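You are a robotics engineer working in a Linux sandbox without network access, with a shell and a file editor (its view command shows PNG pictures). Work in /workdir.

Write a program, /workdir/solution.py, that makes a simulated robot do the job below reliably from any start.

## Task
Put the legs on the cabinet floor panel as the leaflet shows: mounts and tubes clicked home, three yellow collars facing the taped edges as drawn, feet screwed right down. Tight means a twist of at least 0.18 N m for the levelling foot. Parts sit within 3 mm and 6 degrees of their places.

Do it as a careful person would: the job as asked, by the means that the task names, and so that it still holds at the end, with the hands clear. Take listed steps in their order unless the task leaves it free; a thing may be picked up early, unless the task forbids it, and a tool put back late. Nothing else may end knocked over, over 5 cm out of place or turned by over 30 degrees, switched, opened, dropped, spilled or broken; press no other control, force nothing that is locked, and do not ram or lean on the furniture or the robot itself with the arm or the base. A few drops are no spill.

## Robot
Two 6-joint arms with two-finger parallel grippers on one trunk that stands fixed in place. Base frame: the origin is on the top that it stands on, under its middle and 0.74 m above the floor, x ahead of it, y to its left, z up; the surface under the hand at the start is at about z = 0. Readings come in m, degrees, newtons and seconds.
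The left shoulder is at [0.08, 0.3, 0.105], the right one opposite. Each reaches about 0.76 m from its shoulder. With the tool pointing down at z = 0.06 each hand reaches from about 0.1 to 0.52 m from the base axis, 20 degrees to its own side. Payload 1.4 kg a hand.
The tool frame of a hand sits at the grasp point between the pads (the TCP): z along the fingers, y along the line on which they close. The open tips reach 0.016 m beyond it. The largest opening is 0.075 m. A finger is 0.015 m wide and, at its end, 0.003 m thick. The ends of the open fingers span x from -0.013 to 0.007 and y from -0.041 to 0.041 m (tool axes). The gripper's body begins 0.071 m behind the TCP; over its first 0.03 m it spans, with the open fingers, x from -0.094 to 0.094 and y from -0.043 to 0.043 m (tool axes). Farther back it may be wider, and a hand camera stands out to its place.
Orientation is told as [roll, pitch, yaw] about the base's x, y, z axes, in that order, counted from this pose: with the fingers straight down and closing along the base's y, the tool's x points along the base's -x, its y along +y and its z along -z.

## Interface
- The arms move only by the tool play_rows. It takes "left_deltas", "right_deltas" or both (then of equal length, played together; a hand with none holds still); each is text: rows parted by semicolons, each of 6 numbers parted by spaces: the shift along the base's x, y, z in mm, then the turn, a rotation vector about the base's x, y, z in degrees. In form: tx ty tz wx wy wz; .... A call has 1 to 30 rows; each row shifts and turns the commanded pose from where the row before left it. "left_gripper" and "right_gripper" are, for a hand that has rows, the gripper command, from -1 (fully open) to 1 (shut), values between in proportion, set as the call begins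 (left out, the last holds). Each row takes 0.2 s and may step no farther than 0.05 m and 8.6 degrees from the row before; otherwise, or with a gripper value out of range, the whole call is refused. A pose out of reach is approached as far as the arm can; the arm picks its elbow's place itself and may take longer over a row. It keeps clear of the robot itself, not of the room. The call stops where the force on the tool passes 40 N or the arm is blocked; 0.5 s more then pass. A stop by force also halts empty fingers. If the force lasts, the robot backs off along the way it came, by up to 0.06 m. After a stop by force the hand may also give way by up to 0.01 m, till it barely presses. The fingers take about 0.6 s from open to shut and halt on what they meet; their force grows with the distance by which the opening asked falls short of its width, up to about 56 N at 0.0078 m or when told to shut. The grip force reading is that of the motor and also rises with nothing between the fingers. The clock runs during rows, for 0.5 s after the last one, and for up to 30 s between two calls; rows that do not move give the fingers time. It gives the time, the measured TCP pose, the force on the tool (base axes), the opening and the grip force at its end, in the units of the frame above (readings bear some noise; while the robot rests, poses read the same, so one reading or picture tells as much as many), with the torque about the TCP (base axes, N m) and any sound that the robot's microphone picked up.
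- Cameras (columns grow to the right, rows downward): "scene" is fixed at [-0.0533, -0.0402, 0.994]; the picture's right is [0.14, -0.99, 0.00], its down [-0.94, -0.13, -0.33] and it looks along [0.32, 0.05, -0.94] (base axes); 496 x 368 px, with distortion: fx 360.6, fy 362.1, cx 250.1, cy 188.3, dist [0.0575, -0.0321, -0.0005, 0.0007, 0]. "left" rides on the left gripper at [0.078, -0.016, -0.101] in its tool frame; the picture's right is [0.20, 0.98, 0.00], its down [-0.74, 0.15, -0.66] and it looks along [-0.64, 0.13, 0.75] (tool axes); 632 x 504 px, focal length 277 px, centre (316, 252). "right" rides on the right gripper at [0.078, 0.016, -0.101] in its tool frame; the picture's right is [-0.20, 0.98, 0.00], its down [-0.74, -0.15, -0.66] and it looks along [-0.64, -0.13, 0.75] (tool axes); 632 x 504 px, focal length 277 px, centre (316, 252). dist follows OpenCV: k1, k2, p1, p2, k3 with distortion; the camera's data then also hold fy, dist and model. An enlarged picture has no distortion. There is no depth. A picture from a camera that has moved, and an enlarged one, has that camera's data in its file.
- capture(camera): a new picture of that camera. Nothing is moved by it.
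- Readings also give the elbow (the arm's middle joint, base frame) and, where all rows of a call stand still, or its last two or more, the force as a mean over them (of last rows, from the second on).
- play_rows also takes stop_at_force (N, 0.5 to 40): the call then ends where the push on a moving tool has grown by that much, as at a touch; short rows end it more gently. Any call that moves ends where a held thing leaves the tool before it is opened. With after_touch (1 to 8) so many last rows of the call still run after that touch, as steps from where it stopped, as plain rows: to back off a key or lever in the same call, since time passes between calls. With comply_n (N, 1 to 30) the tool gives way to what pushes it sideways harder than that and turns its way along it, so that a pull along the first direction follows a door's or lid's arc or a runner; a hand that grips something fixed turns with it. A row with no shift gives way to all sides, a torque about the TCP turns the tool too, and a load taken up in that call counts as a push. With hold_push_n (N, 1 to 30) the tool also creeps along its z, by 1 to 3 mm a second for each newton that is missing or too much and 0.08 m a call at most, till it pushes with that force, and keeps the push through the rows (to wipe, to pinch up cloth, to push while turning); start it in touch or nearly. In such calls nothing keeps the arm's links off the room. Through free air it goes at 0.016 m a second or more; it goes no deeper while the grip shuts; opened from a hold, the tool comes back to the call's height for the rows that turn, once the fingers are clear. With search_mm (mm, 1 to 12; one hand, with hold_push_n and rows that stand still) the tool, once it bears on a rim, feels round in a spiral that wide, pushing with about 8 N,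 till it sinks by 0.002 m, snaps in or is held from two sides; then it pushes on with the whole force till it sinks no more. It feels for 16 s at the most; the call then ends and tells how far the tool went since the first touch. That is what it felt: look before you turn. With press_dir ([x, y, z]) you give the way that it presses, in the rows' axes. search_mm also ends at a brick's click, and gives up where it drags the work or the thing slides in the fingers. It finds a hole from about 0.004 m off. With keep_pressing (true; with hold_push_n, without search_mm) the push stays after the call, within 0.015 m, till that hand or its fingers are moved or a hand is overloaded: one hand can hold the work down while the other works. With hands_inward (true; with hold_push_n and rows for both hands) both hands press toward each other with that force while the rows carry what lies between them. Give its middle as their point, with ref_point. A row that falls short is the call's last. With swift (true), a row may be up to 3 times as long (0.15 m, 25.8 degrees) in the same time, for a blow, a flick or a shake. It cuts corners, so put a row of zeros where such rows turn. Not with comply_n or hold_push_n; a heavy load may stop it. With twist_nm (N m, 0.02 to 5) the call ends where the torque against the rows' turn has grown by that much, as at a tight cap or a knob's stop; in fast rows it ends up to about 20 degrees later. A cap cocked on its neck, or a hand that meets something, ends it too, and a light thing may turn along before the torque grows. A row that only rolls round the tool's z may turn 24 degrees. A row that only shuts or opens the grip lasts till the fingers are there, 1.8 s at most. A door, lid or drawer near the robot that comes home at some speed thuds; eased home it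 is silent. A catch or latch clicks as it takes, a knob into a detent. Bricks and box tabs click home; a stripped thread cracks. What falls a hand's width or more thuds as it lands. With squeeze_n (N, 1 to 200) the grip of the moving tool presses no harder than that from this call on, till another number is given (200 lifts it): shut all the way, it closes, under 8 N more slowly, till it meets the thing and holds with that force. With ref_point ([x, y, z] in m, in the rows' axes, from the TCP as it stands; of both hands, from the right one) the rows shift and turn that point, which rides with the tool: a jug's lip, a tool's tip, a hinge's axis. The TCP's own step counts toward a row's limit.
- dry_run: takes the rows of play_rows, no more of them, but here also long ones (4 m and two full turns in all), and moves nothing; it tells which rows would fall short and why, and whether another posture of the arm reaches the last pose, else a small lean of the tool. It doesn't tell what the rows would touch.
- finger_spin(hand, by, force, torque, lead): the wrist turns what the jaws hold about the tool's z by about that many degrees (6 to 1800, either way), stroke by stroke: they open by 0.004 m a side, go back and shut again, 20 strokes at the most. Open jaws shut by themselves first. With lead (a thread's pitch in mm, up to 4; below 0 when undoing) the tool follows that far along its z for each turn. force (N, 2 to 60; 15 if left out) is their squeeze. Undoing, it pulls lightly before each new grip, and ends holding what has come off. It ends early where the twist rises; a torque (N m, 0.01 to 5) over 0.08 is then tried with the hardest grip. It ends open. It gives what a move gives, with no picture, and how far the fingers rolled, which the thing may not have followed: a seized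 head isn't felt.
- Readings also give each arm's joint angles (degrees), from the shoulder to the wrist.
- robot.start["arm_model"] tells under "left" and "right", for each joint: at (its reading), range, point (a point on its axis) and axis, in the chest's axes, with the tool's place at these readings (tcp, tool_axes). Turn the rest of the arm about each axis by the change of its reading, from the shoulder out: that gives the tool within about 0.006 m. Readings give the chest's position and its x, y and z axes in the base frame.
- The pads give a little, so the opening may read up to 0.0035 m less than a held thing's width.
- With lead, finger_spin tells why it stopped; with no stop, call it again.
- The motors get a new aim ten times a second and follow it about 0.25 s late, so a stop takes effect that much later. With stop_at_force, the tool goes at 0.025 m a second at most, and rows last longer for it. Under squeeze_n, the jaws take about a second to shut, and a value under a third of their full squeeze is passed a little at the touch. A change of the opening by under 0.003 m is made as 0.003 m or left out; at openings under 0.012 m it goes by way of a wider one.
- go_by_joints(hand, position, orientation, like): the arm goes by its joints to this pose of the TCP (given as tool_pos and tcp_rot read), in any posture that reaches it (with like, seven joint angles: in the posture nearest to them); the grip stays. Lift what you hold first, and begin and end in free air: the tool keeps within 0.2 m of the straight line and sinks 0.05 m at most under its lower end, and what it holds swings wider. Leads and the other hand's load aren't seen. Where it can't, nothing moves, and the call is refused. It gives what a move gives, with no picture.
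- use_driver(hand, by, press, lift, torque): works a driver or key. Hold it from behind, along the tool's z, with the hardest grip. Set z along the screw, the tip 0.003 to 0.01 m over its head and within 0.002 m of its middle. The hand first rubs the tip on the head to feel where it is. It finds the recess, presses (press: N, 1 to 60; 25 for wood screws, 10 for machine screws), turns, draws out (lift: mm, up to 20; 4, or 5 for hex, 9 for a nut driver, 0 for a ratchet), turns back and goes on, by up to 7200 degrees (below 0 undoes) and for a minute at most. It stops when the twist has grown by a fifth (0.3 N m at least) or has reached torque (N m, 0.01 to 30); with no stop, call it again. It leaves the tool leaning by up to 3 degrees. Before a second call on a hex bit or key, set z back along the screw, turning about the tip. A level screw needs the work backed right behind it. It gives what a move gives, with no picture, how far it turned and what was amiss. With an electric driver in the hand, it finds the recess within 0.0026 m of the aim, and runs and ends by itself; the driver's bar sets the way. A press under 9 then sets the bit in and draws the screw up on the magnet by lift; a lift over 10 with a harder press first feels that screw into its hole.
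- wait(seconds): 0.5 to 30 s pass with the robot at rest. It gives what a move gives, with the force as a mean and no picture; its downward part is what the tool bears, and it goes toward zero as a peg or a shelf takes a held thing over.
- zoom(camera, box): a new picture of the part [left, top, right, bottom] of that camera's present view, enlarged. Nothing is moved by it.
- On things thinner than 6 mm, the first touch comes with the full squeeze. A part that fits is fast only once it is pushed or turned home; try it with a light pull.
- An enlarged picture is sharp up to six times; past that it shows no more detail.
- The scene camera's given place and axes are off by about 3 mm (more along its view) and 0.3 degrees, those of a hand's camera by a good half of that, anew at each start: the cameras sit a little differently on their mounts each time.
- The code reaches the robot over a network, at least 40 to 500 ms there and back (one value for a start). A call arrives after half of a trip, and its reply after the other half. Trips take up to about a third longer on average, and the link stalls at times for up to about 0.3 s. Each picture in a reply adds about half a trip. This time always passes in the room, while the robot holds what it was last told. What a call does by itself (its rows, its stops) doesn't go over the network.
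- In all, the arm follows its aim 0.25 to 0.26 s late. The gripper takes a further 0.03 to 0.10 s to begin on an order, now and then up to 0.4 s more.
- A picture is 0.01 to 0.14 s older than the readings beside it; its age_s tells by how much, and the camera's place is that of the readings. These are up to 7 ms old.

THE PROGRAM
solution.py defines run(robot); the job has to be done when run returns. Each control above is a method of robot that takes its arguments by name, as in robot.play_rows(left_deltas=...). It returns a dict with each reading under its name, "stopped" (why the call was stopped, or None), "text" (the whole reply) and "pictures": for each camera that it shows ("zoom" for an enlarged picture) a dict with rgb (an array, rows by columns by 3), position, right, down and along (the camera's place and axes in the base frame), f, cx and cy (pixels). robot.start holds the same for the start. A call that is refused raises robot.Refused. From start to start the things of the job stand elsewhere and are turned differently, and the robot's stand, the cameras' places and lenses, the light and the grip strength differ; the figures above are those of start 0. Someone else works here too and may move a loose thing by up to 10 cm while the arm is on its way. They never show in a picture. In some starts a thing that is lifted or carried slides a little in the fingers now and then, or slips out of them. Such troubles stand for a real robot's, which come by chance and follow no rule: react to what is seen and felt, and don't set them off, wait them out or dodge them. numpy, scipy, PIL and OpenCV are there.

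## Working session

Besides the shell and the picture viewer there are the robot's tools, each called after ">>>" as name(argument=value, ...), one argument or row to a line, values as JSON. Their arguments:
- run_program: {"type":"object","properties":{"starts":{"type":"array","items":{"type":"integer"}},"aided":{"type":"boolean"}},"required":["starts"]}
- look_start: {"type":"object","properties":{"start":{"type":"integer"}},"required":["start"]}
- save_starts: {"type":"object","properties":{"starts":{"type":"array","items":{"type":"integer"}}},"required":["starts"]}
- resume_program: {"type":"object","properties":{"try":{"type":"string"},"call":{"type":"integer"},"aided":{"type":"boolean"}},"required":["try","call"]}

Start 0 reads:
time: 0.0
left_tool_pos: [0.3977, 0.2962, 0.1124]
left_tcp_rot: [-0.4, 1.0, -0.1]
left_contact_force: [-0.2, 0.7, 0.0]
left_ft_torque: [-0.03, 0.01, -0.01]
left_finger_gap: 0.0751
left_gripper_force: 0.0
left_joint angles: [0.4, 25.6, 0.0, 76.1, 79.3, 89.6, 0.3]
left_elbow: [0.1939, 0.2991, 0.3429]
right_tool_pos: [0.3983, -0.2964, 0.1193]
right_tcp_rot: [0.3, 1.9, 0.0]
right_contact_force: [1.0, 0.2, 0.7]
right_ft_torque: [0.02, -0.03, 0.01]
right_finger_gap: 0.0751
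right_gripper_force: 0.1
right_joint angles: [0.4, 26.7, 0.0, 73.2, 82.1, 89.7, 0.4]
right_elbow: [0.199, -0.2989, 0.3411]
chest position: [-0.0001, 0.0001, 0.105]
chest axes: [[1.0, 0.0, 0.0], [0.0, 1.0, 0.0], [0.0, 0.0, 1.0]]
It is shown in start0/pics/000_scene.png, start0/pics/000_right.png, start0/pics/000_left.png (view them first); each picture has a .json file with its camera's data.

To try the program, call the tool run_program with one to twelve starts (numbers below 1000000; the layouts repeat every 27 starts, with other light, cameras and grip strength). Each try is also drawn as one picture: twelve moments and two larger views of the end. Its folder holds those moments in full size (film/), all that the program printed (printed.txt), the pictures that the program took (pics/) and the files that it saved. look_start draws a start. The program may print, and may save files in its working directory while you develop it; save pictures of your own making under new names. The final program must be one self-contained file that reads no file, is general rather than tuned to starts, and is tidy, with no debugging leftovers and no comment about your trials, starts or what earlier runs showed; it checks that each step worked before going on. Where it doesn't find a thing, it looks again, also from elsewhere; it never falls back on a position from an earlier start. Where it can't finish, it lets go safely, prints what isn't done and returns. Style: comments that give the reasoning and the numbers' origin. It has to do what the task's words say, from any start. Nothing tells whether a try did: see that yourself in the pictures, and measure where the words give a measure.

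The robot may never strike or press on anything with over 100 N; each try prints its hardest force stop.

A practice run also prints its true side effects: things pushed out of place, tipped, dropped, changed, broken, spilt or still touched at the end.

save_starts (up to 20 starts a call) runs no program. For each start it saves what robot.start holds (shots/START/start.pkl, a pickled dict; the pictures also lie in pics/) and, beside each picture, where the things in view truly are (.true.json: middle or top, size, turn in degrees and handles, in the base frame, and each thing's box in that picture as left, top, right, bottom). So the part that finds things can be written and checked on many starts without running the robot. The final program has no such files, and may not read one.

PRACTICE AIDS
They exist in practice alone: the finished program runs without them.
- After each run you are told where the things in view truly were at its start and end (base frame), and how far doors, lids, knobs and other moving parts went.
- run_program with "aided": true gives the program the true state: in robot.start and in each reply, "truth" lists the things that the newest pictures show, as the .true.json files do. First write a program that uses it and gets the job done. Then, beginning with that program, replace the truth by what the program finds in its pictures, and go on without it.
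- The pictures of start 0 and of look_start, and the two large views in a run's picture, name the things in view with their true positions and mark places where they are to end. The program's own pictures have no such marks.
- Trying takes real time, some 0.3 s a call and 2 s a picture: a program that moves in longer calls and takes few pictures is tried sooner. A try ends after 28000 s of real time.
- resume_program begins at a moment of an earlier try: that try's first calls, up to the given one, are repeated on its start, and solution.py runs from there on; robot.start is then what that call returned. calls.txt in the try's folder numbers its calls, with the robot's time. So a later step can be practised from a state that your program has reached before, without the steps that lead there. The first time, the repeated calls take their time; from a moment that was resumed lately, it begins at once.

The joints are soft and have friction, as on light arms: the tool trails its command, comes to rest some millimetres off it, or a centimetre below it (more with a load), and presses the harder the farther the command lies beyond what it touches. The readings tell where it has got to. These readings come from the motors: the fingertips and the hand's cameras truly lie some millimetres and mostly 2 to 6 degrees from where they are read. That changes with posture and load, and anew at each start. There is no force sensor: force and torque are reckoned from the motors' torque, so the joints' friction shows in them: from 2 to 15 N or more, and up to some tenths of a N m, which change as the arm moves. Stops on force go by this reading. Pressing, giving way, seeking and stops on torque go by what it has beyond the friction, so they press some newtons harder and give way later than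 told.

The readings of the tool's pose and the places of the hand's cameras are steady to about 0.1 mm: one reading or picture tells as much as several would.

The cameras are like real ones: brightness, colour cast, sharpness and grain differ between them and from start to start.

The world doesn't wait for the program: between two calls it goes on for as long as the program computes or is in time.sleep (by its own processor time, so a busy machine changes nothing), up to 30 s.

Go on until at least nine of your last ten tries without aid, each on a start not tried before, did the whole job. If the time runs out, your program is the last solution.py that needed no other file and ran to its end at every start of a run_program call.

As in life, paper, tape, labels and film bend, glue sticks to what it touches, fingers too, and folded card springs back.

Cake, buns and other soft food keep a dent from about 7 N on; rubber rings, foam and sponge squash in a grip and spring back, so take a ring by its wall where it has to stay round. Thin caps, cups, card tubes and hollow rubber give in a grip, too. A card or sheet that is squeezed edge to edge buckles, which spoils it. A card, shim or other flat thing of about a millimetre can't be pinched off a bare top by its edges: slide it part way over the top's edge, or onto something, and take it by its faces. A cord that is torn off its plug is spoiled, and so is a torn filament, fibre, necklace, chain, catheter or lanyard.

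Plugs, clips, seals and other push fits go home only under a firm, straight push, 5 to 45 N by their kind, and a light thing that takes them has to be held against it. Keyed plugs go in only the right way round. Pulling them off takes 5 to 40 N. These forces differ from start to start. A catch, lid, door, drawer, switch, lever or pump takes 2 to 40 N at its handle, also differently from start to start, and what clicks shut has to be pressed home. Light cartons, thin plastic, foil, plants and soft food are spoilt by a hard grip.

```bash
cd /workdir; ls -laR . | head -50; cat start0/pics/*.json; nproc; free -g; python3 -c "import cv2, scipy, numpy; print(cv2.__version__, scipy.__version__, numpy.__version__)"
```

```text
.:
total 16
drwxr-xr-x  4 agent agent 4096 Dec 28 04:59 .
drwxr-xr-x 22 root  root  4096 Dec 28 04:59 ..
drwxr-xr-x  2 agent agent 4096 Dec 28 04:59 pics
drwxr-xr-x  3 agent agent 4096 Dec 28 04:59 start0

./pics:
total 8
drwxr-xr-x 2 agent agent 4096 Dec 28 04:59 .
drwxr-xr-x 4 agent agent 4096 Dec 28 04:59 ..

./start0:
total 12
drwxr-xr-x 3 agent agent 4096 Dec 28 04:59 .
drwxr-xr-x 4 agent agent 4096 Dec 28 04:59 ..
drwxr-xr-x 2 agent agent 4096 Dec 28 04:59 pics

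./start0/pics:
total 1220
drwxr-xr-x 2 agent agent   4096 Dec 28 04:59 .
drwxr-xr-x 3 agent agent   4096 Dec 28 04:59 ..
-rw-r--r-- 1 agent agent    199 Jan  1  1970 000_left.json
-rw-r--r-- 1 agent agent 461200 Jan  1  1970 000_left.png
-rw-r--r-- 1 agent agent    199 Jan  1  1970 000_right.json
-rw-r--r-- 1 agent agent 447703 Jan  1  1970 000_right.png
-rw-r--r-- 1 agent agent    278 Jan  1  1970 000_scene.json
-rw-r--r-- 1 agent agent 311316 Jan  1  1970 000_scene.png
{"position": [0.3211, 0.2794, 0.2143], "right": [-0.2021, 0.9794, -0.0044], "down": [0.7508, 0.1578, 0.6414], "along": [0.6288, 0.1264, -0.7672], "f": 277.0, "cx": 316.0, "cy": 252.0, "age_s": 0.103}{"position": [0.3256, -0.2814, 0.2222], "right": [0.2031, 0.9792, -0.0023], "down": [0.7607, -0.1563, 0.6301], "along": [0.6166, -0.1298, -0.7765], "f": 277.0, "cx": 316.0, "cy": 252.0, "age_s": 0.1}{"position": [-0.0533, -0.0402, 0.994], "right": [0.1398, -0.9902, 0.0], "down": [-0.9354, -0.1321, -0.3279], "along": [0.3246, 0.0458, -0.9447], "f": 360.6, "cx": 250.1, "cy": 188.3, "fy": 362.1, "dist": [0.0575, -0.0321, -0.0005, 0.0007, 0], "model": "radial", "age_s": 0.098}2
               total        used        free      shared  buff/cache   available
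Mem:               3           0           3           0           0           3
Swap:              0           0           0
4.12.0 1.16.1 2.3.5
```

View /workdir/start0/pics/000_scene.png

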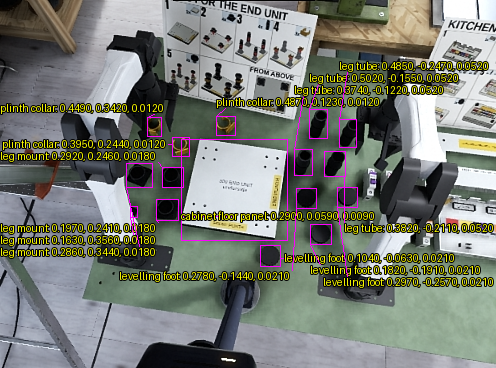

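View /workdir/start0/pics/000_left.png

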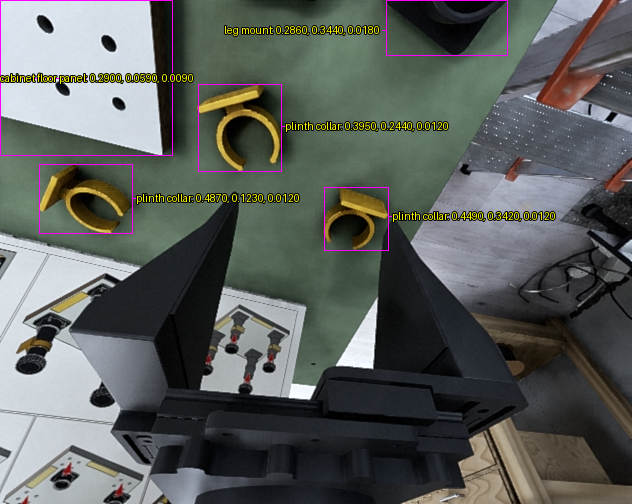

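View /workdir/start0/pics/000_right.png

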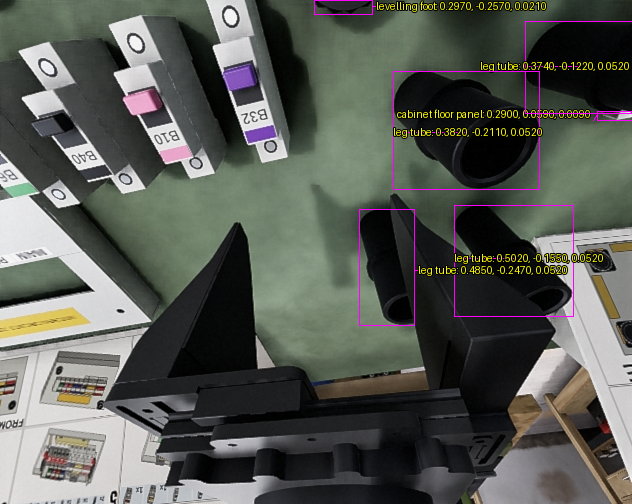

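>>> save_starts(
  starts=[0,1,2,3,4,5,6,7,8,9,10,11,12,13,14,15,16,17,18,19],
)

```text
shots/0: start.pkl, pics/000_scene.true.json, pics/000_right.true.json, pics/000_left.true.json
shots/1: start.pkl, pics/000_scene.true.json, pics/000_right.true.json, pics/000_left.true.json
shots/2: start.pkl, pics/000_scene.true.json, pics/000_right.true.json, pics/000_left.true.json
shots/3: start.pkl, pics/000_scene.true.json, pics/000_right.true.json, pics/000_left.true.json
shots/4: start.pkl, pics/000_scene.true.json, pics/000_right.true.json, pics/000_left.true.json
shots/5: start.pkl, pics/000_scene.true.json, pics/000_right.true.json, pics/000_left.true.json
shots/6: start.pkl, pics/000_scene.true.json, pics/000_right.true.json, pics/000_left.true.json
shots/7: start.pkl, pics/000_scene.true.json, pics/000_right.true.json, pics/000_left.true.json
shots/8: start.pkl, pics/000_scene.true.json, pics/000_right.true.json, pics/000_left.true.json
shots/9: start.pkl, pics/000_scene.true.json, pics/000_right.true.json, pics/000_left.true.json
shots/10: start.pkl, pics/000_scene.true.json, pics/000_right.true.json, pics/000_left.true.json
shots/11: start.pkl, pics/000_scene.true.json, pics/000_right.true.json, pics/000_left.true.json
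shots/12: start.pkl, pics/000_scene.true.json, pics/000_right.true.json, pics/000_left.true.json
shots/13: start.pkl, pics/000_scene.true.json, pics/000_right.true.json, pics/000_left.true.json
shots/14: start.pkl, pics/000_scene.true.json, pics/000_right.true.json, pics/000_left.true.json
shots/15: start.pkl, pics/000_scene.true.json, pics/000_right.true.json, pics/000_left.true.json
shots/16: start.pkl, pics/000_scene.true.json, pics/000_right.true.json, pics/000_left.true.json
shots/17: start.pkl, pics/000_scene.true.json, pics/000_right.true.json, pics/000_left.true.json
shots/18: start.pkl, pics/000_scene.true.json, pics/000_right.true.json, pics/000_left.true.json
shots/19: start.pkl, pics/000_scene.true.json, pics/000_right.true.json, pics/000_left.true.json
```

```bash
cd /workdir; cat > solution.py <<'EOF'
import numpy as np
from PIL import Image
def run(robot):
    print(robot.start.keys())
    print(robot.start["text"])
    print(robot.start["arm_model"])
    print(robot.start.get("truth"))
    for i,b in enumerate([[160,0,325,122],[160,0,245,62],[235,0,320,62],[160,55,245,122],[235,55,320,122],[175,130,300,245],[115,110,200,180],[115,160,200,230],[290,100,370,180],[255,180,365,270]]):
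        r=robot.zoom(camera="scene",box=b)
        print(r["text"])
        print({k:(v if k!='rgb' else v.shape) for k,v in r["pictures"]["zoom"].items()})
EOF
```

```text
(no output)
```

>>> run_program(
  starts=[0],
  aided=true,
)

```text
start 0: the program ran to its end; ended at 1 s after 10 calls; force stops 0; side effects: none; picture: runs/002_start0/film.png
truly, at the start (base frame, m): cabinet floor panel middle [0.29, 0.059, 0.009], turned -91.0 degrees; plinth collar middle [0.395, 0.244, 0.012], turned -62.0 degrees; plinth collar middle [0.449, 0.342, 0.012], turned -95.0 degrees; plinth collar middle [0.487, 0.123, 0.012], turned -31.0 degrees; leg mount middle [0.197, 0.241, 0.018], turned -85.0 degrees; leg tube middle [0.374, -0.122, 0.052], turned -87.0 degrees; levelling foot middle [0.104, -0.063, 0.021], turned -75.0 degrees; leg mount middle [0.163, 0.356, 0.018], turned -104.0 degrees; leg tube middle [0.382, -0.211, 0.052], turned -77.0 degrees; levelling foot middle [0.182, -0.191, 0.021], turned -87.0 degrees; leg mount middle [0.292, 0.246, 0.018], turned -81.0 degrees; leg tube middle [0.502, -0.155, 0.052], turned -104.0 degrees; levelling foot middle [0.278, -0.144, 0.021], turned -61.0 degrees; leg mount middle [0.286, 0.344, 0.018], turned -104.0 degrees; leg tube middle [0.485, -0.247, 0.052], turned -69.0 degrees; levelling foot middle [0.297, -0.257, 0.021], turned -83.0 degrees
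truly, at the end (base frame, m): cabinet floor panel middle [0.29, 0.059, 0.009], turned -91.0 degrees; plinth collar middle [0.395, 0.244, 0.012], turned -62.0 degrees; plinth collar middle [0.449, 0.342, 0.012], turned -95.0 degrees; plinth collar middle [0.487, 0.123, 0.012], turned -31.0 degrees; leg mount middle [0.197, 0.241, 0.018], turned -85.0 degrees; leg tube middle [0.374, -0.122, 0.052], turned -87.0 degrees; levelling foot middle [0.104, -0.063, 0.021], turned -75.0 degrees; leg mount middle [0.163, 0.356, 0.018], turned -104.0 degrees; leg tube middle [0.382, -0.211, 0.052], turned -77.0 degrees; levelling foot middle [0.182, -0.191, 0.021], turned -87.0 degrees; leg mount middle [0.292, 0.246, 0.018], turned -81.0 degrees; leg tube middle [0.502, -0.155, 0.052], turned -104.0 degrees; levelling foot middle [0.278, -0.144, 0.021], turned -61.0 degrees; leg mount middle [0.286, 0.344, 0.018], turned -104.0 degrees; leg tube middle [0.485, -0.247, 0.052], turned -69.0 degrees; levelling foot middle [0.297, -0.257, 0.021], turned -83.0 degrees
.9, 'cy': 1087.5, 'age_s': 0.11, 'rgb': (369, 496, 3)}
5.88 times; it has an f, cx and cy of its own
{'position': array([-0.0533, -0.0402,  0.994 ]), 'right': array([ 0.1398, -0.9902,  0.    ]), 'down': array([-0.9354, -0.1321, -0.3279]), 'along': array([ 0.3246,  0.0458, -0.9447]), 'f': 2121.2, 'cx': 88.4, 'cy': 1086.5, 'age_s': 0.097, 'rgb': (369, 496, 3)}
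5.58 times; it has an f, cx and cy of its own
{'position': array([-0.0533, -0.0402,  0.994 ]), 'right': array([ 0.1398, -0.9902,  0.    ]), 'down': array([-0.9354, -0.1321, -0.3279]), 'along': array([ 0.3246,  0.0458, -0.9447]), 'f': 2012.5, 'cx': 512.3, 'cy': 735.3, 'age_s': 0.106, 'rgb': (369, 496, 3)}
5.59 times; it has an f, cx and cy of its own
{'position': array([-0.0533, -0.0402,  0.994 ]), 'right': array([ 0.1398, -0.9902,  0.    ]), 'down': array([-0.9354, -0.1321, -0.3279]), 'along': array([ 0.3246,  0.0458, -0.9447]), 'f': 2014.9, 'cx': 95.5, 'cy': 736.2, 'age_s': 0.083, 'rgb': (369, 496, 3)}
3.23 times; it has an f, cx and cy of its own
{'position': array([-0.0533, -0.0402,  0.994 ]), 'right': array([ 0.1398, -0.9902,  0.    ]), 'down': array([-0.9354, -0.1321, -0.3279]), 'along': array([ 0.3246,  0.0458, -0.9447]), 'f': 1163.2, 'cx': 288.4, 'cy': 186.9, 'age_s': 0.102, 'rgb': (369, 496, 3)}
5.31 times; it has an f, cx and cy of its own
{'position': array([-0.0533, -0.0402,  0.994 ]), 'right': array([ 0.1398, -0.9902,  0.    ]), 'down': array([-0.9354, -0.1321, -0.3279]), 'along': array([ 0.3246,  0.0458, -0.9447]), 'f': 1913.3, 'cx': 736.5, 'cy': 412.2, 'age_s': 0.102, 'rgb': (369, 496, 3)}
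5.30 times; it has an f, cx and cy of its own
{'position': array([-0.0533, -0.0402,  0.994 ]), 'right': array([ 0.1398, -0.9902,  0.    ]), 'down': array([-0.9354, -0.1321, -0.3279]), 'along': array([ 0.3246,  0.0458, -0.9447]), 'f': 1911.2, 'cx': 736.1, 'cy': 148.9, 'age_s': 0.088, 'rgb': (369, 496, 3)}
4.65 times; it has an f, cx and cy of its own
{'position': array([-0.0533, -0.0402,  0.994 ]), 'right': array([ 0.1398, -0.9902,  0.    ]), 'down': array([-0.9354, -0.1321, -0.3279]), 'along': array([ 0.3246,  0.0458, -0.9447]), 'f': 1675.4, 'cx': -121.1, 'cy': 406.8, 'age_s': 0.088, 'rgb': (369, 496, 3)}
4.12 times; it has an f, cx and cy of its own
{'position': array([-0.0533, -0.0402,  0.994 ]), 'right': array([ 0.1398, -0.9902,  0.    ]), 'down': array([-0.9354, -0.1321, -0.3279]), 'along': array([ 0.3246,  0.0458, -0.9447]), 'f': 1487.4, 'cx': 2.4, 'cy': 34.1, 'age_s': 0.107, 'rgb': (369, 496, 3)}
```

```bash
cd /workdir; ls -R runs | head -60; head -c 6000 runs/002_start0/printed.txt; cat shots/0/pics/000_scene.true.json; ls -R shots/0 pics
```

```text
runs:
002_start0

runs/002_start0:
calls.txt
film
film.png
pics
printed.txt
solution.py

runs/002_start0/film:
00_0s.png
01_0s.png
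02_0s.png
03_0s.png
04_0s.png
05_0s.png
06_1s.png
07_1s.png
08_1s.png
09_1s.png
10_1s.png
11_1s.png

runs/002_start0/pics:
000_left.json
000_left.png
000_right.json
000_right.png
000_scene.json
000_scene.png
001_zoom.json
001_zoom.png
002_zoom.json
002_zoom.png
003_zoom.json
003_zoom.png
004_zoom.json
004_zoom.png
005_zoom.json
005_zoom.png
006_zoom.json
006_zoom.png
007_zoom.json
007_zoom.png
008_zoom.json
008_zoom.png
009_zoom.json
009_zoom.png
010_zoom.json
010_zoom.png
dict_keys(['stopped', 'text', 'time', 'left_tool_pos', 'left_tcp_rot', 'left_contact_force', 'left_ft_torque', 'left_finger_gap', 'left_gripper_force', 'left_joint angles', 'left_elbow', 'right_tool_pos', 'right_tcp_rot', 'right_contact_force', 'right_ft_torque', 'right_finger_gap', 'right_gripper_force', 'right_joint angles', 'right_elbow', 'chest position', 'chest axes', 'truth', 'pictures', 'arm_model'])
time: 0.0
left_tool_pos: [0.3977, 0.2962, 0.1124]
left_tcp_rot: [-0.4, 1.0, -0.1]
left_contact_force: [-0.2, 0.7, 0.0]
left_ft_torque: [-0.03, 0.01, -0.01]
left_finger_gap: 0.0751
left_gripper_force: 0.0
left_joint angles: [0.4, 25.6, 0.0, 76.1, 79.3, 89.6, 0.3]
left_elbow: [0.1939, 0.2991, 0.3429]
right_tool_pos: [0.3983, -0.2964, 0.1193]
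right_tcp_rot: [0.3, 1.9, 0.0]
right_contact_force: [1.0, 0.2, 0.7]
right_ft_torque: [0.02, -0.03, 0.01]
right_finger_gap: 0.0751
right_gripper_force: 0.1
right_joint angles: [0.4, 26.7, 0.0, 73.2, 82.1, 89.7, 0.4]
right_elbow: [0.199, -0.2989, 0.3411]
chest position: [-0.0001, 0.0001, 0.105]
chest axes: [[1.0, 0.0, 0.0], [0.0, 1.0, 0.0], [0.0, 0.0, 1.0]]
{'left': {'at': [0.4, 25.6, 0.0, 76.14, 79.29, 89.58, 0.34], 'range': [[-148.0, 173.0], [-88.0, 118.0], [0.0, 0.0], [2.0, 175.0], [-88.0, 88.0], [2.0, 178.0], [-118.0, 118.0]], 'point': [[0.06, 0.3, -0.0409], [0.08, 0.2998, 0.0], [0.08, 0.2998, 0.0], [0.1941, 0.299, 0.2381], [0.4462, 0.2973, 0.247], [0.4843, 0.297, 0.1723], [0.4442, 0.297, 0.1377]], 'axis': [[0.0, 0.0, -1.0], [0.007, 1.0, 0.0], [0.0, 0.0, 0.0], [0.007, 1.0, 0.0], [0.007, 1.0, 0.0], [0.9998, -0.007, -0.0182], [0.0182, 0.0073, 0.9998]], 'slides': [False, False, False, False, False, False, False], 'tcp': [0.3978, 0.2961, 0.0075], 'tool_axes': [[-0.9998, 0.0011, 0.0182], [0.0009, 1.0, -0.0073], [-0.0182, -0.0073, -0.9998]]}, 'right': {'at': [0.4, 26.69, 0.0, 73.17, 82.08, 89.67, 0.41], 'range': [[-148.0, 173.0], [-88.0, 118.0], [0.0, 0.0], [2.0, 175.0], [-88.0, 88.0], [2.0, 178.0], [-118.0, 118.0]], 'point': [[0.06, -0.3, -0.0409], [0.08, -0.2998, 0.0], [0.08, -0.2998, 0.0], [0.1986, -0.299, 0.2359], [0.4502, -0.2973, 0.2531], [0.4872, -0.297, 0.1778], [0.4465, -0.2971, 0.1438]], 'axis': [[0.0, 0.0, 1.0], [-0.007, 1.0, 0.0], [0.0, 0.0, 0.0], [-0.007, 1.0, 0.0], [-0.007, 1.0, 0.0], [-0.9994, -0.0069, 0.0339], [-0.034, 0.0055, -0.9994]], 'slides': [False, False, False, False, False, False, False], 'tcp': [0.3981, -0.2964, 0.0144], 'tool_axes': [[-0.9994, 0.0002, 0.034], [0.0004, 1.0, 0.0055], [-0.034, 0.0055, -0.9994]]}}
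[{'name': 'cabinet floor panel', 'centre': [0.29, 0.059, 0.009], 'size': [0.264, 0.266, 0.018], 'yaw': -91.0, 'tilt': 0, 'foot_top_z': [0.0, 0.018]}, {'name': 'plinth collar', 'centre': [0.395, 0.244, 0.012], 'size': [0.042, 0.048, 0.024], 'yaw': -62.0, 'tilt': 0, 'foot_top_z': [0.0, 0.024]}, {'name': 'plinth collar', 'centre': [0.449, 0.342, 0.012], 'size': [0.042, 0.048, 0.024], 'yaw': -95.0, 'tilt': 0, 'foot_top_z': [0.0, 0.024]}, {'name': 'plinth collar', 'centre': [0.487, 0.123, 0.012], 'size': [0.042, 0.048, 0.024], 'yaw': -31.0, 'tilt': 0, 'foot_top_z': [0.0, 0.024]}, {'name': 'leg mount', 'centre': [0.197, 0.241, 0.018], 'size': [0.058, 0.058, 0.035], 'yaw': -85.0, 'tilt': 0, 'foot_top_z': [0.0, 0.035]}, {'name': 'leg tube', 'centre': [0.374, -0.122, 0.052], 'size': [0.042, 0.042, 0.104], 'yaw': -87.0, 'tilt': 0, 'foot_top_z': [0.0, 0.104]}, {'name': 'levelling foot', 'centre': [0.104, -0.063, 0.021], 'size': [0.054, 0.054, 0.041], 'yaw': -75.0, 'tilt': 0, 'foot_top_z': [0.0, 0.041]}, {'name': 'leg mount', 'centre': [0.163, 0.356, 0.018], 'size': [0.058, 0.058, 0.035], 'yaw': -104.0, 'tilt': 0, 'foot_top_z': [0.0, 0.035]}, {'name': 'leg tube', 'centre': [0.382, -0.211, 0.052], 'size': [0.042, 0.042, 0.104], 'yaw': -77.0, 'tilt': 0, 'foot_top_z': [0.0, 0.104]}, {'name': 'levelling foot', 'centre': [0.182, -0.191, 0.021], 'size': [0.054, 0.054, 0.041], 'yaw': -87.0, 'tilt': 0, 'foot_top_z': [0.0, 0.041]}, {'name': 'leg mount', 'centre': [0.292, 0.246, 0.018], 'size': [0.058, 0.058, 0.035], 'yaw': -81.0, 'tilt': 0, 'foot_top_z': [0.0, 0.035]}, {'name': 'leg tube', 'centre': [0.502, -0.155, 0.052], 'size': [0.042, 0.042, 0.104], 'yaw': -104.0, 'tilt': 0, 'foot_top_z': [0.0, 0.104]}, {'name': 'levelling foot', 'centre': [0.278, -0.144, 0.021], 'size': [0.054, 0.054, 0.041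], 'yaw': -61.0, 'tilt': 0, 'foot_top_z': [0.0, 0.041]}, {'name': 'leg mount', 'centre': [0.286, 0.344, 0.018], 'size': [0.058, 0.058, 0.035], 'yaw': -104.0, 'tilt': 0, 'foot_top_z': [0.0, 0.035]}, {'name': 'leg tube', 'centre': [0.485, -0.247, 0.052], 'size': [0.042, 0.042, 0.104], 'yaw': -69.0, 'tilt': 0, 'foot_top_z': [0.0, 0.104]}, {'name': 'levelling foot', 'centre': [0.297, -0.257, 0.021], 'size': [0.054, 0.054, 0.041], 'yaw': -83.0, 'tilt': 0, 'foot_top_z': [0.0, 0.041]}]
3.02 times; it has an f, cx and cy of its own
{'position': array([-0.0533, -0.0402,  0.994 ]), 'right': array([ 0.1398, -0.9902,  0.    ]), 'down': array([-0.9354, -0.1321, -0.3279]), 'along': array([ 0.3246,  0.0458, -0.9447]), 'f': 1089.4, 'cx': 270.7, 'cy': 558.0, 'age_s': 0.091, 'rgb': (369, 496, 3)}
5.89 times; it has an f, cx and cy of its own
{'position': array([-0.0533, -0.0402,  0.994 ]), 'right': array([ 0.1398, -0.9902,  0.    ]), 'down': array([-0.9354, -0.1321, -0.3279]), 'along': array([ 0.3246,  0.0458, -0.9447]), 'f': 2123.2, 'cx': 525.9, 'cy': 1087.5, 'age_s': 0.11, 'rgb': (369, 496, 3)}
5.88 times; it has an f, cx and cy of its own
{'position': array([-0.0533, -0.0402,  0.994 ]), 'right': array([ 0.1398, -0.9902,  0.    ]), 'down': array([-0.9354, -0.1321, -0.3279]), 'along': array([ 0.3246,  0.0458, -0.9447]), 'f': 2121.2, 'cx': 88.4, 'cy': 1086.5, 'age_s': 0.097, 'rgb': (369, 496, 3)}
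5.58 times; it has an f, cx and cy of its own
{'position': array([-0.0533, -0.0402,  0.994 ]), 'right': array([ 0.1398, -0.9902,  0.    ]), 'down': array([-0.9354, -0.1321, -0.3279]), 'along': array([ 0.3246,  0.0458, -0.9447]), 'f': 2012.5, 'cx': 512.3, 'cy': 735.3, 'age_s': {"time_s": 0.0, "things": [{"name": "cabinet floor panel", "centre": [0.29, 0.059, 0.009], "size": [0.264, 0.266, 0.018], "yaw": -91.0, "tilt": 0, "foot_top_z": [0.0, 0.018], "box": [181, 139, 287, 240]}, {"name": "plinth collar", "centre": [0.395, 0.244, 0.012], "size": [0.042, 0.048, 0.024], "yaw": -62.0, "tilt": 0, "foot_top_z": [0.0, 0.024], "box": [172, 137, 189, 156]}, {"name": "plinth collar", "centre": [0.449, 0.342, 0.012], "size": [0.042, 0.048, 0.024], "yaw": -95.0, "tilt": 0, "foot_top_z": [0.0, 0.024], "box": [147, 117, 161, 136]}, {"name": "plinth collar", "centre": [0.487, 0.123, 0.012], "size": [0.042, 0.048, 0.024], "yaw": -31.0, "tilt": 0, "foot_top_z": [0.0, 0.024], "box": [216, 116, 235, 135]}, {"name": "leg mount", "centre": [0.197, 0.241, 0.018], "size": [0.058, 0.058, 0.035], "yaw": -85.0, "tilt": 0, "foot_top_z": [0.0, 0.035], "box": [156, 199, 178, 220]}, {"name": "leg tube", "centre": [0.374, -0.122, 0.052], "size": [0.042, 0.042, 0.104], "yaw": -87.0, "tilt": 0, "foot_top_z": [0.0, 0.104], "box": [294, 149, 312, 175]}, {"name": "levelling foot", "centre": [0.104, -0.063, 0.021], "size": [0.054, 0.054, 0.041], "yaw": -75.0, "tilt": 0, "foot_top_z": [0.0, 0.041], "box": [260, 245, 280, 266]}, {"name": "leg mount", "centre": [0.163, 0.356, 0.018], "size": [0.058, 0.058, 0.035], "yaw": -104.0, "tilt": 0, "foot_top_z": [0.0, 0.035], "box": [130, 206, 137, 217]}, {"name": "leg tube", "centre": [0.382, -0.211, 0.052], "size": [0.042, 0.042, 0.104], "yaw": -77.0, "tilt": 0, "foot_top_z":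 [0.0, 0.104], "box": [324, 151, 345, 176]}, {"name": "levelling foot", "centre": [0.182, -0.191, 0.021], "size": [0.054, 0.054, 0.041], "yaw": -87.0, "tilt": 0, "foot_top_z": [0.0, 0.041], "box": [310, 224, 331, 244]}, {"name": "leg mount", "centre": [0.292, 0.246, 0.018], "size": [0.058, 0.058, 0.035], "yaw": -81.0, "tilt": 0, "foot_top_z": [0.0, 0.035], "box": [162, 167, 183, 187]}, {"name": "leg tube", "centre": [0.502, -0.155, 0.052], "size": [0.042, 0.042, 0.104], "yaw": -104.0, "tilt": 0, "foot_top_z": [0.0, 0.104], "box": [309, 109, 327, 138]}, {"name": "levelling foot", "centre": [0.278, -0.144, 0.021], "size": [0.054, 0.054, 0.041], "yaw": -61.0, "tilt": 0, "foot_top_z": [0.0, 0.041], "box": [296, 188, 316, 208]}, {"name": "leg mount", "centre": [0.286, 0.344, 0.018], "size": [0.058, 0.058, 0.035], "yaw": -104.0, "tilt": 0, "foot_top_z": [0.0, 0.035], "box": [126, 163, 152, 187]}, {"name": "leg tube", "centre": [0.485, -0.247, 0.052], "size": [0.042, 0.042, 0.104], "yaw": -69.0, "tilt": 0, "foot_top_z": [0.0, 0.104], "box": [339, 119, 356, 147]}, {"name": "levelling foot", "centre": [0.297, -0.257, 0.021], "size": [0.054, 0.054, 0.041], "yaw": -83.0, "tilt": 0, "foot_top_z": [0.0, 0.041], "box": [337, 187, 357, 207]}]}pics:

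shots/0:
pics
start.pkl

shots/0/pics:
000_left.json
000_left.png
000_left.true.json
000_right.json
000_right.png
000_right.true.json
000_scene.json
000_scene.png
000_scene.true.json
```

View /workdir/runs/002_start0/film.png

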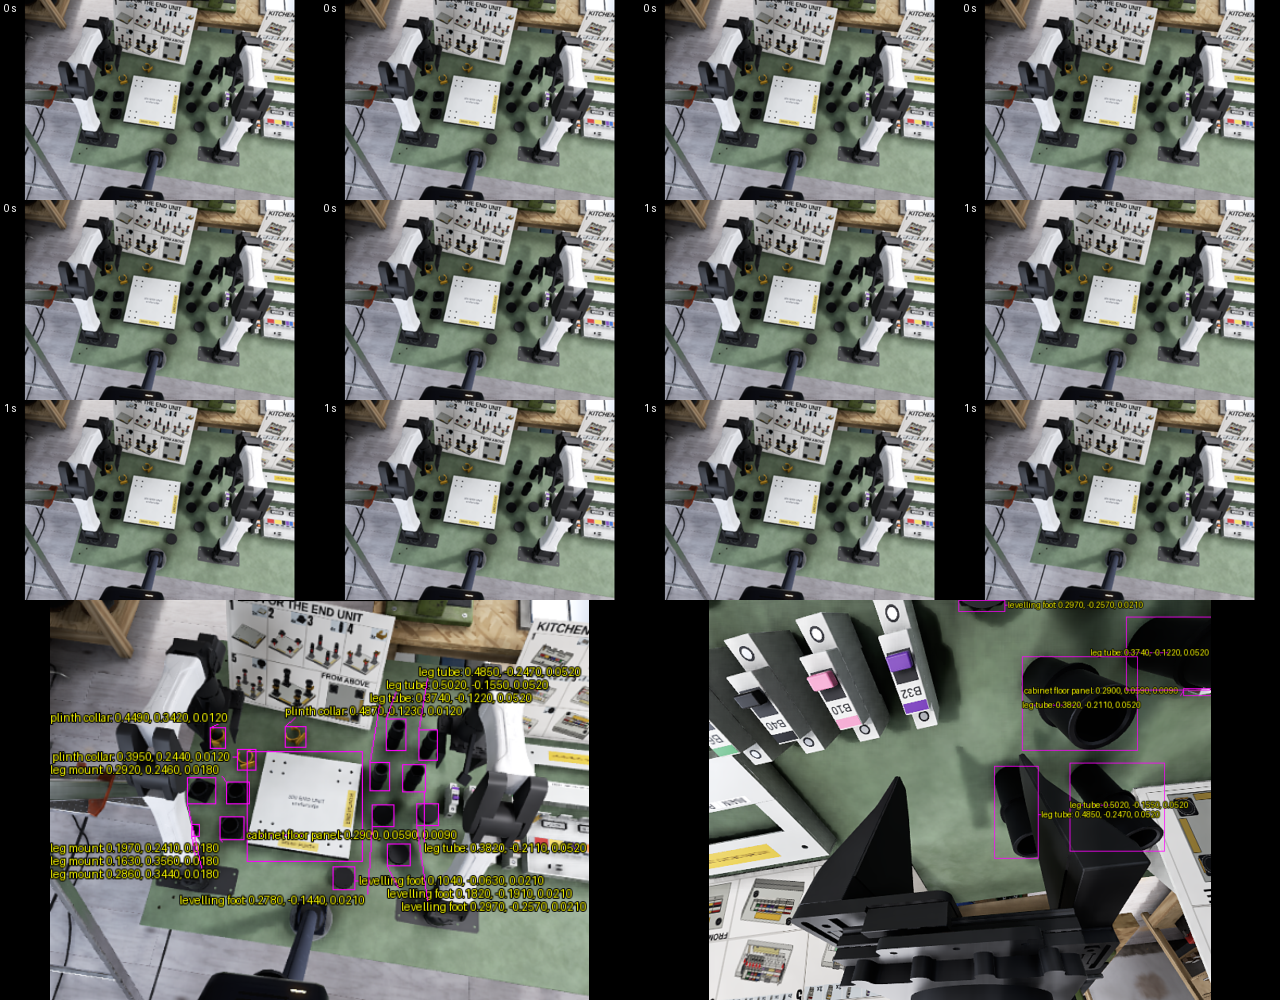

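```bash
cd /workdir; mkdir -p v; cat > mont.py <<'EOF'
import sys,numpy as np,cv2
def mont(files,out,cols=2,scale=1.0,gamma=1.0):
    ims=[cv2.imread(f) if isinstance(f,str) else f for f in files]
    ims=[cv2.resize(i,None,fx=scale,fy=scale,interpolation=cv2.INTER_CUBIC if scale>1 else cv2.INTER_AREA) for i in ims]
    if gamma!=1: ims=[(255*(i/255.)**gamma).astype(np.uint8) for i in ims]
    h=max(i.shape[0] for i in ims);w=max(i.shape[1] for i in ims)
    rows=(len(ims)+cols-1)//cols
    M=np.zeros((rows*h,cols*w,3),np.uint8)
    for k,i in enumerate(ims):
        M[k//cols*h:k//cols*h+i.shape[0],k%cols*w:k%cols*w+i.shape[1]]=i
    cv2.imwrite(out,M)
if __name__=="__main__":
    mont(sys.argv[5:],sys.argv[1],int(sys.argv[2]),float(sys.argv[3]),float(sys.argv[4]))
EOF
P=runs/002_start0/pics; python3 mont.py v/a.png 2 1.6 1 $P/002_zoom.png $P/003_zoom.png $P/004_zoom.png $P/005_zoom.png; python3 mont.py v/b.png 3 1.1 0.6 $P/001_zoom.png $P/006_zoom.png $P/007_zoom.png $P/008_zoom.png $P/009_zoom.png $P/010_zoom.png
```

```text
(no output)
```

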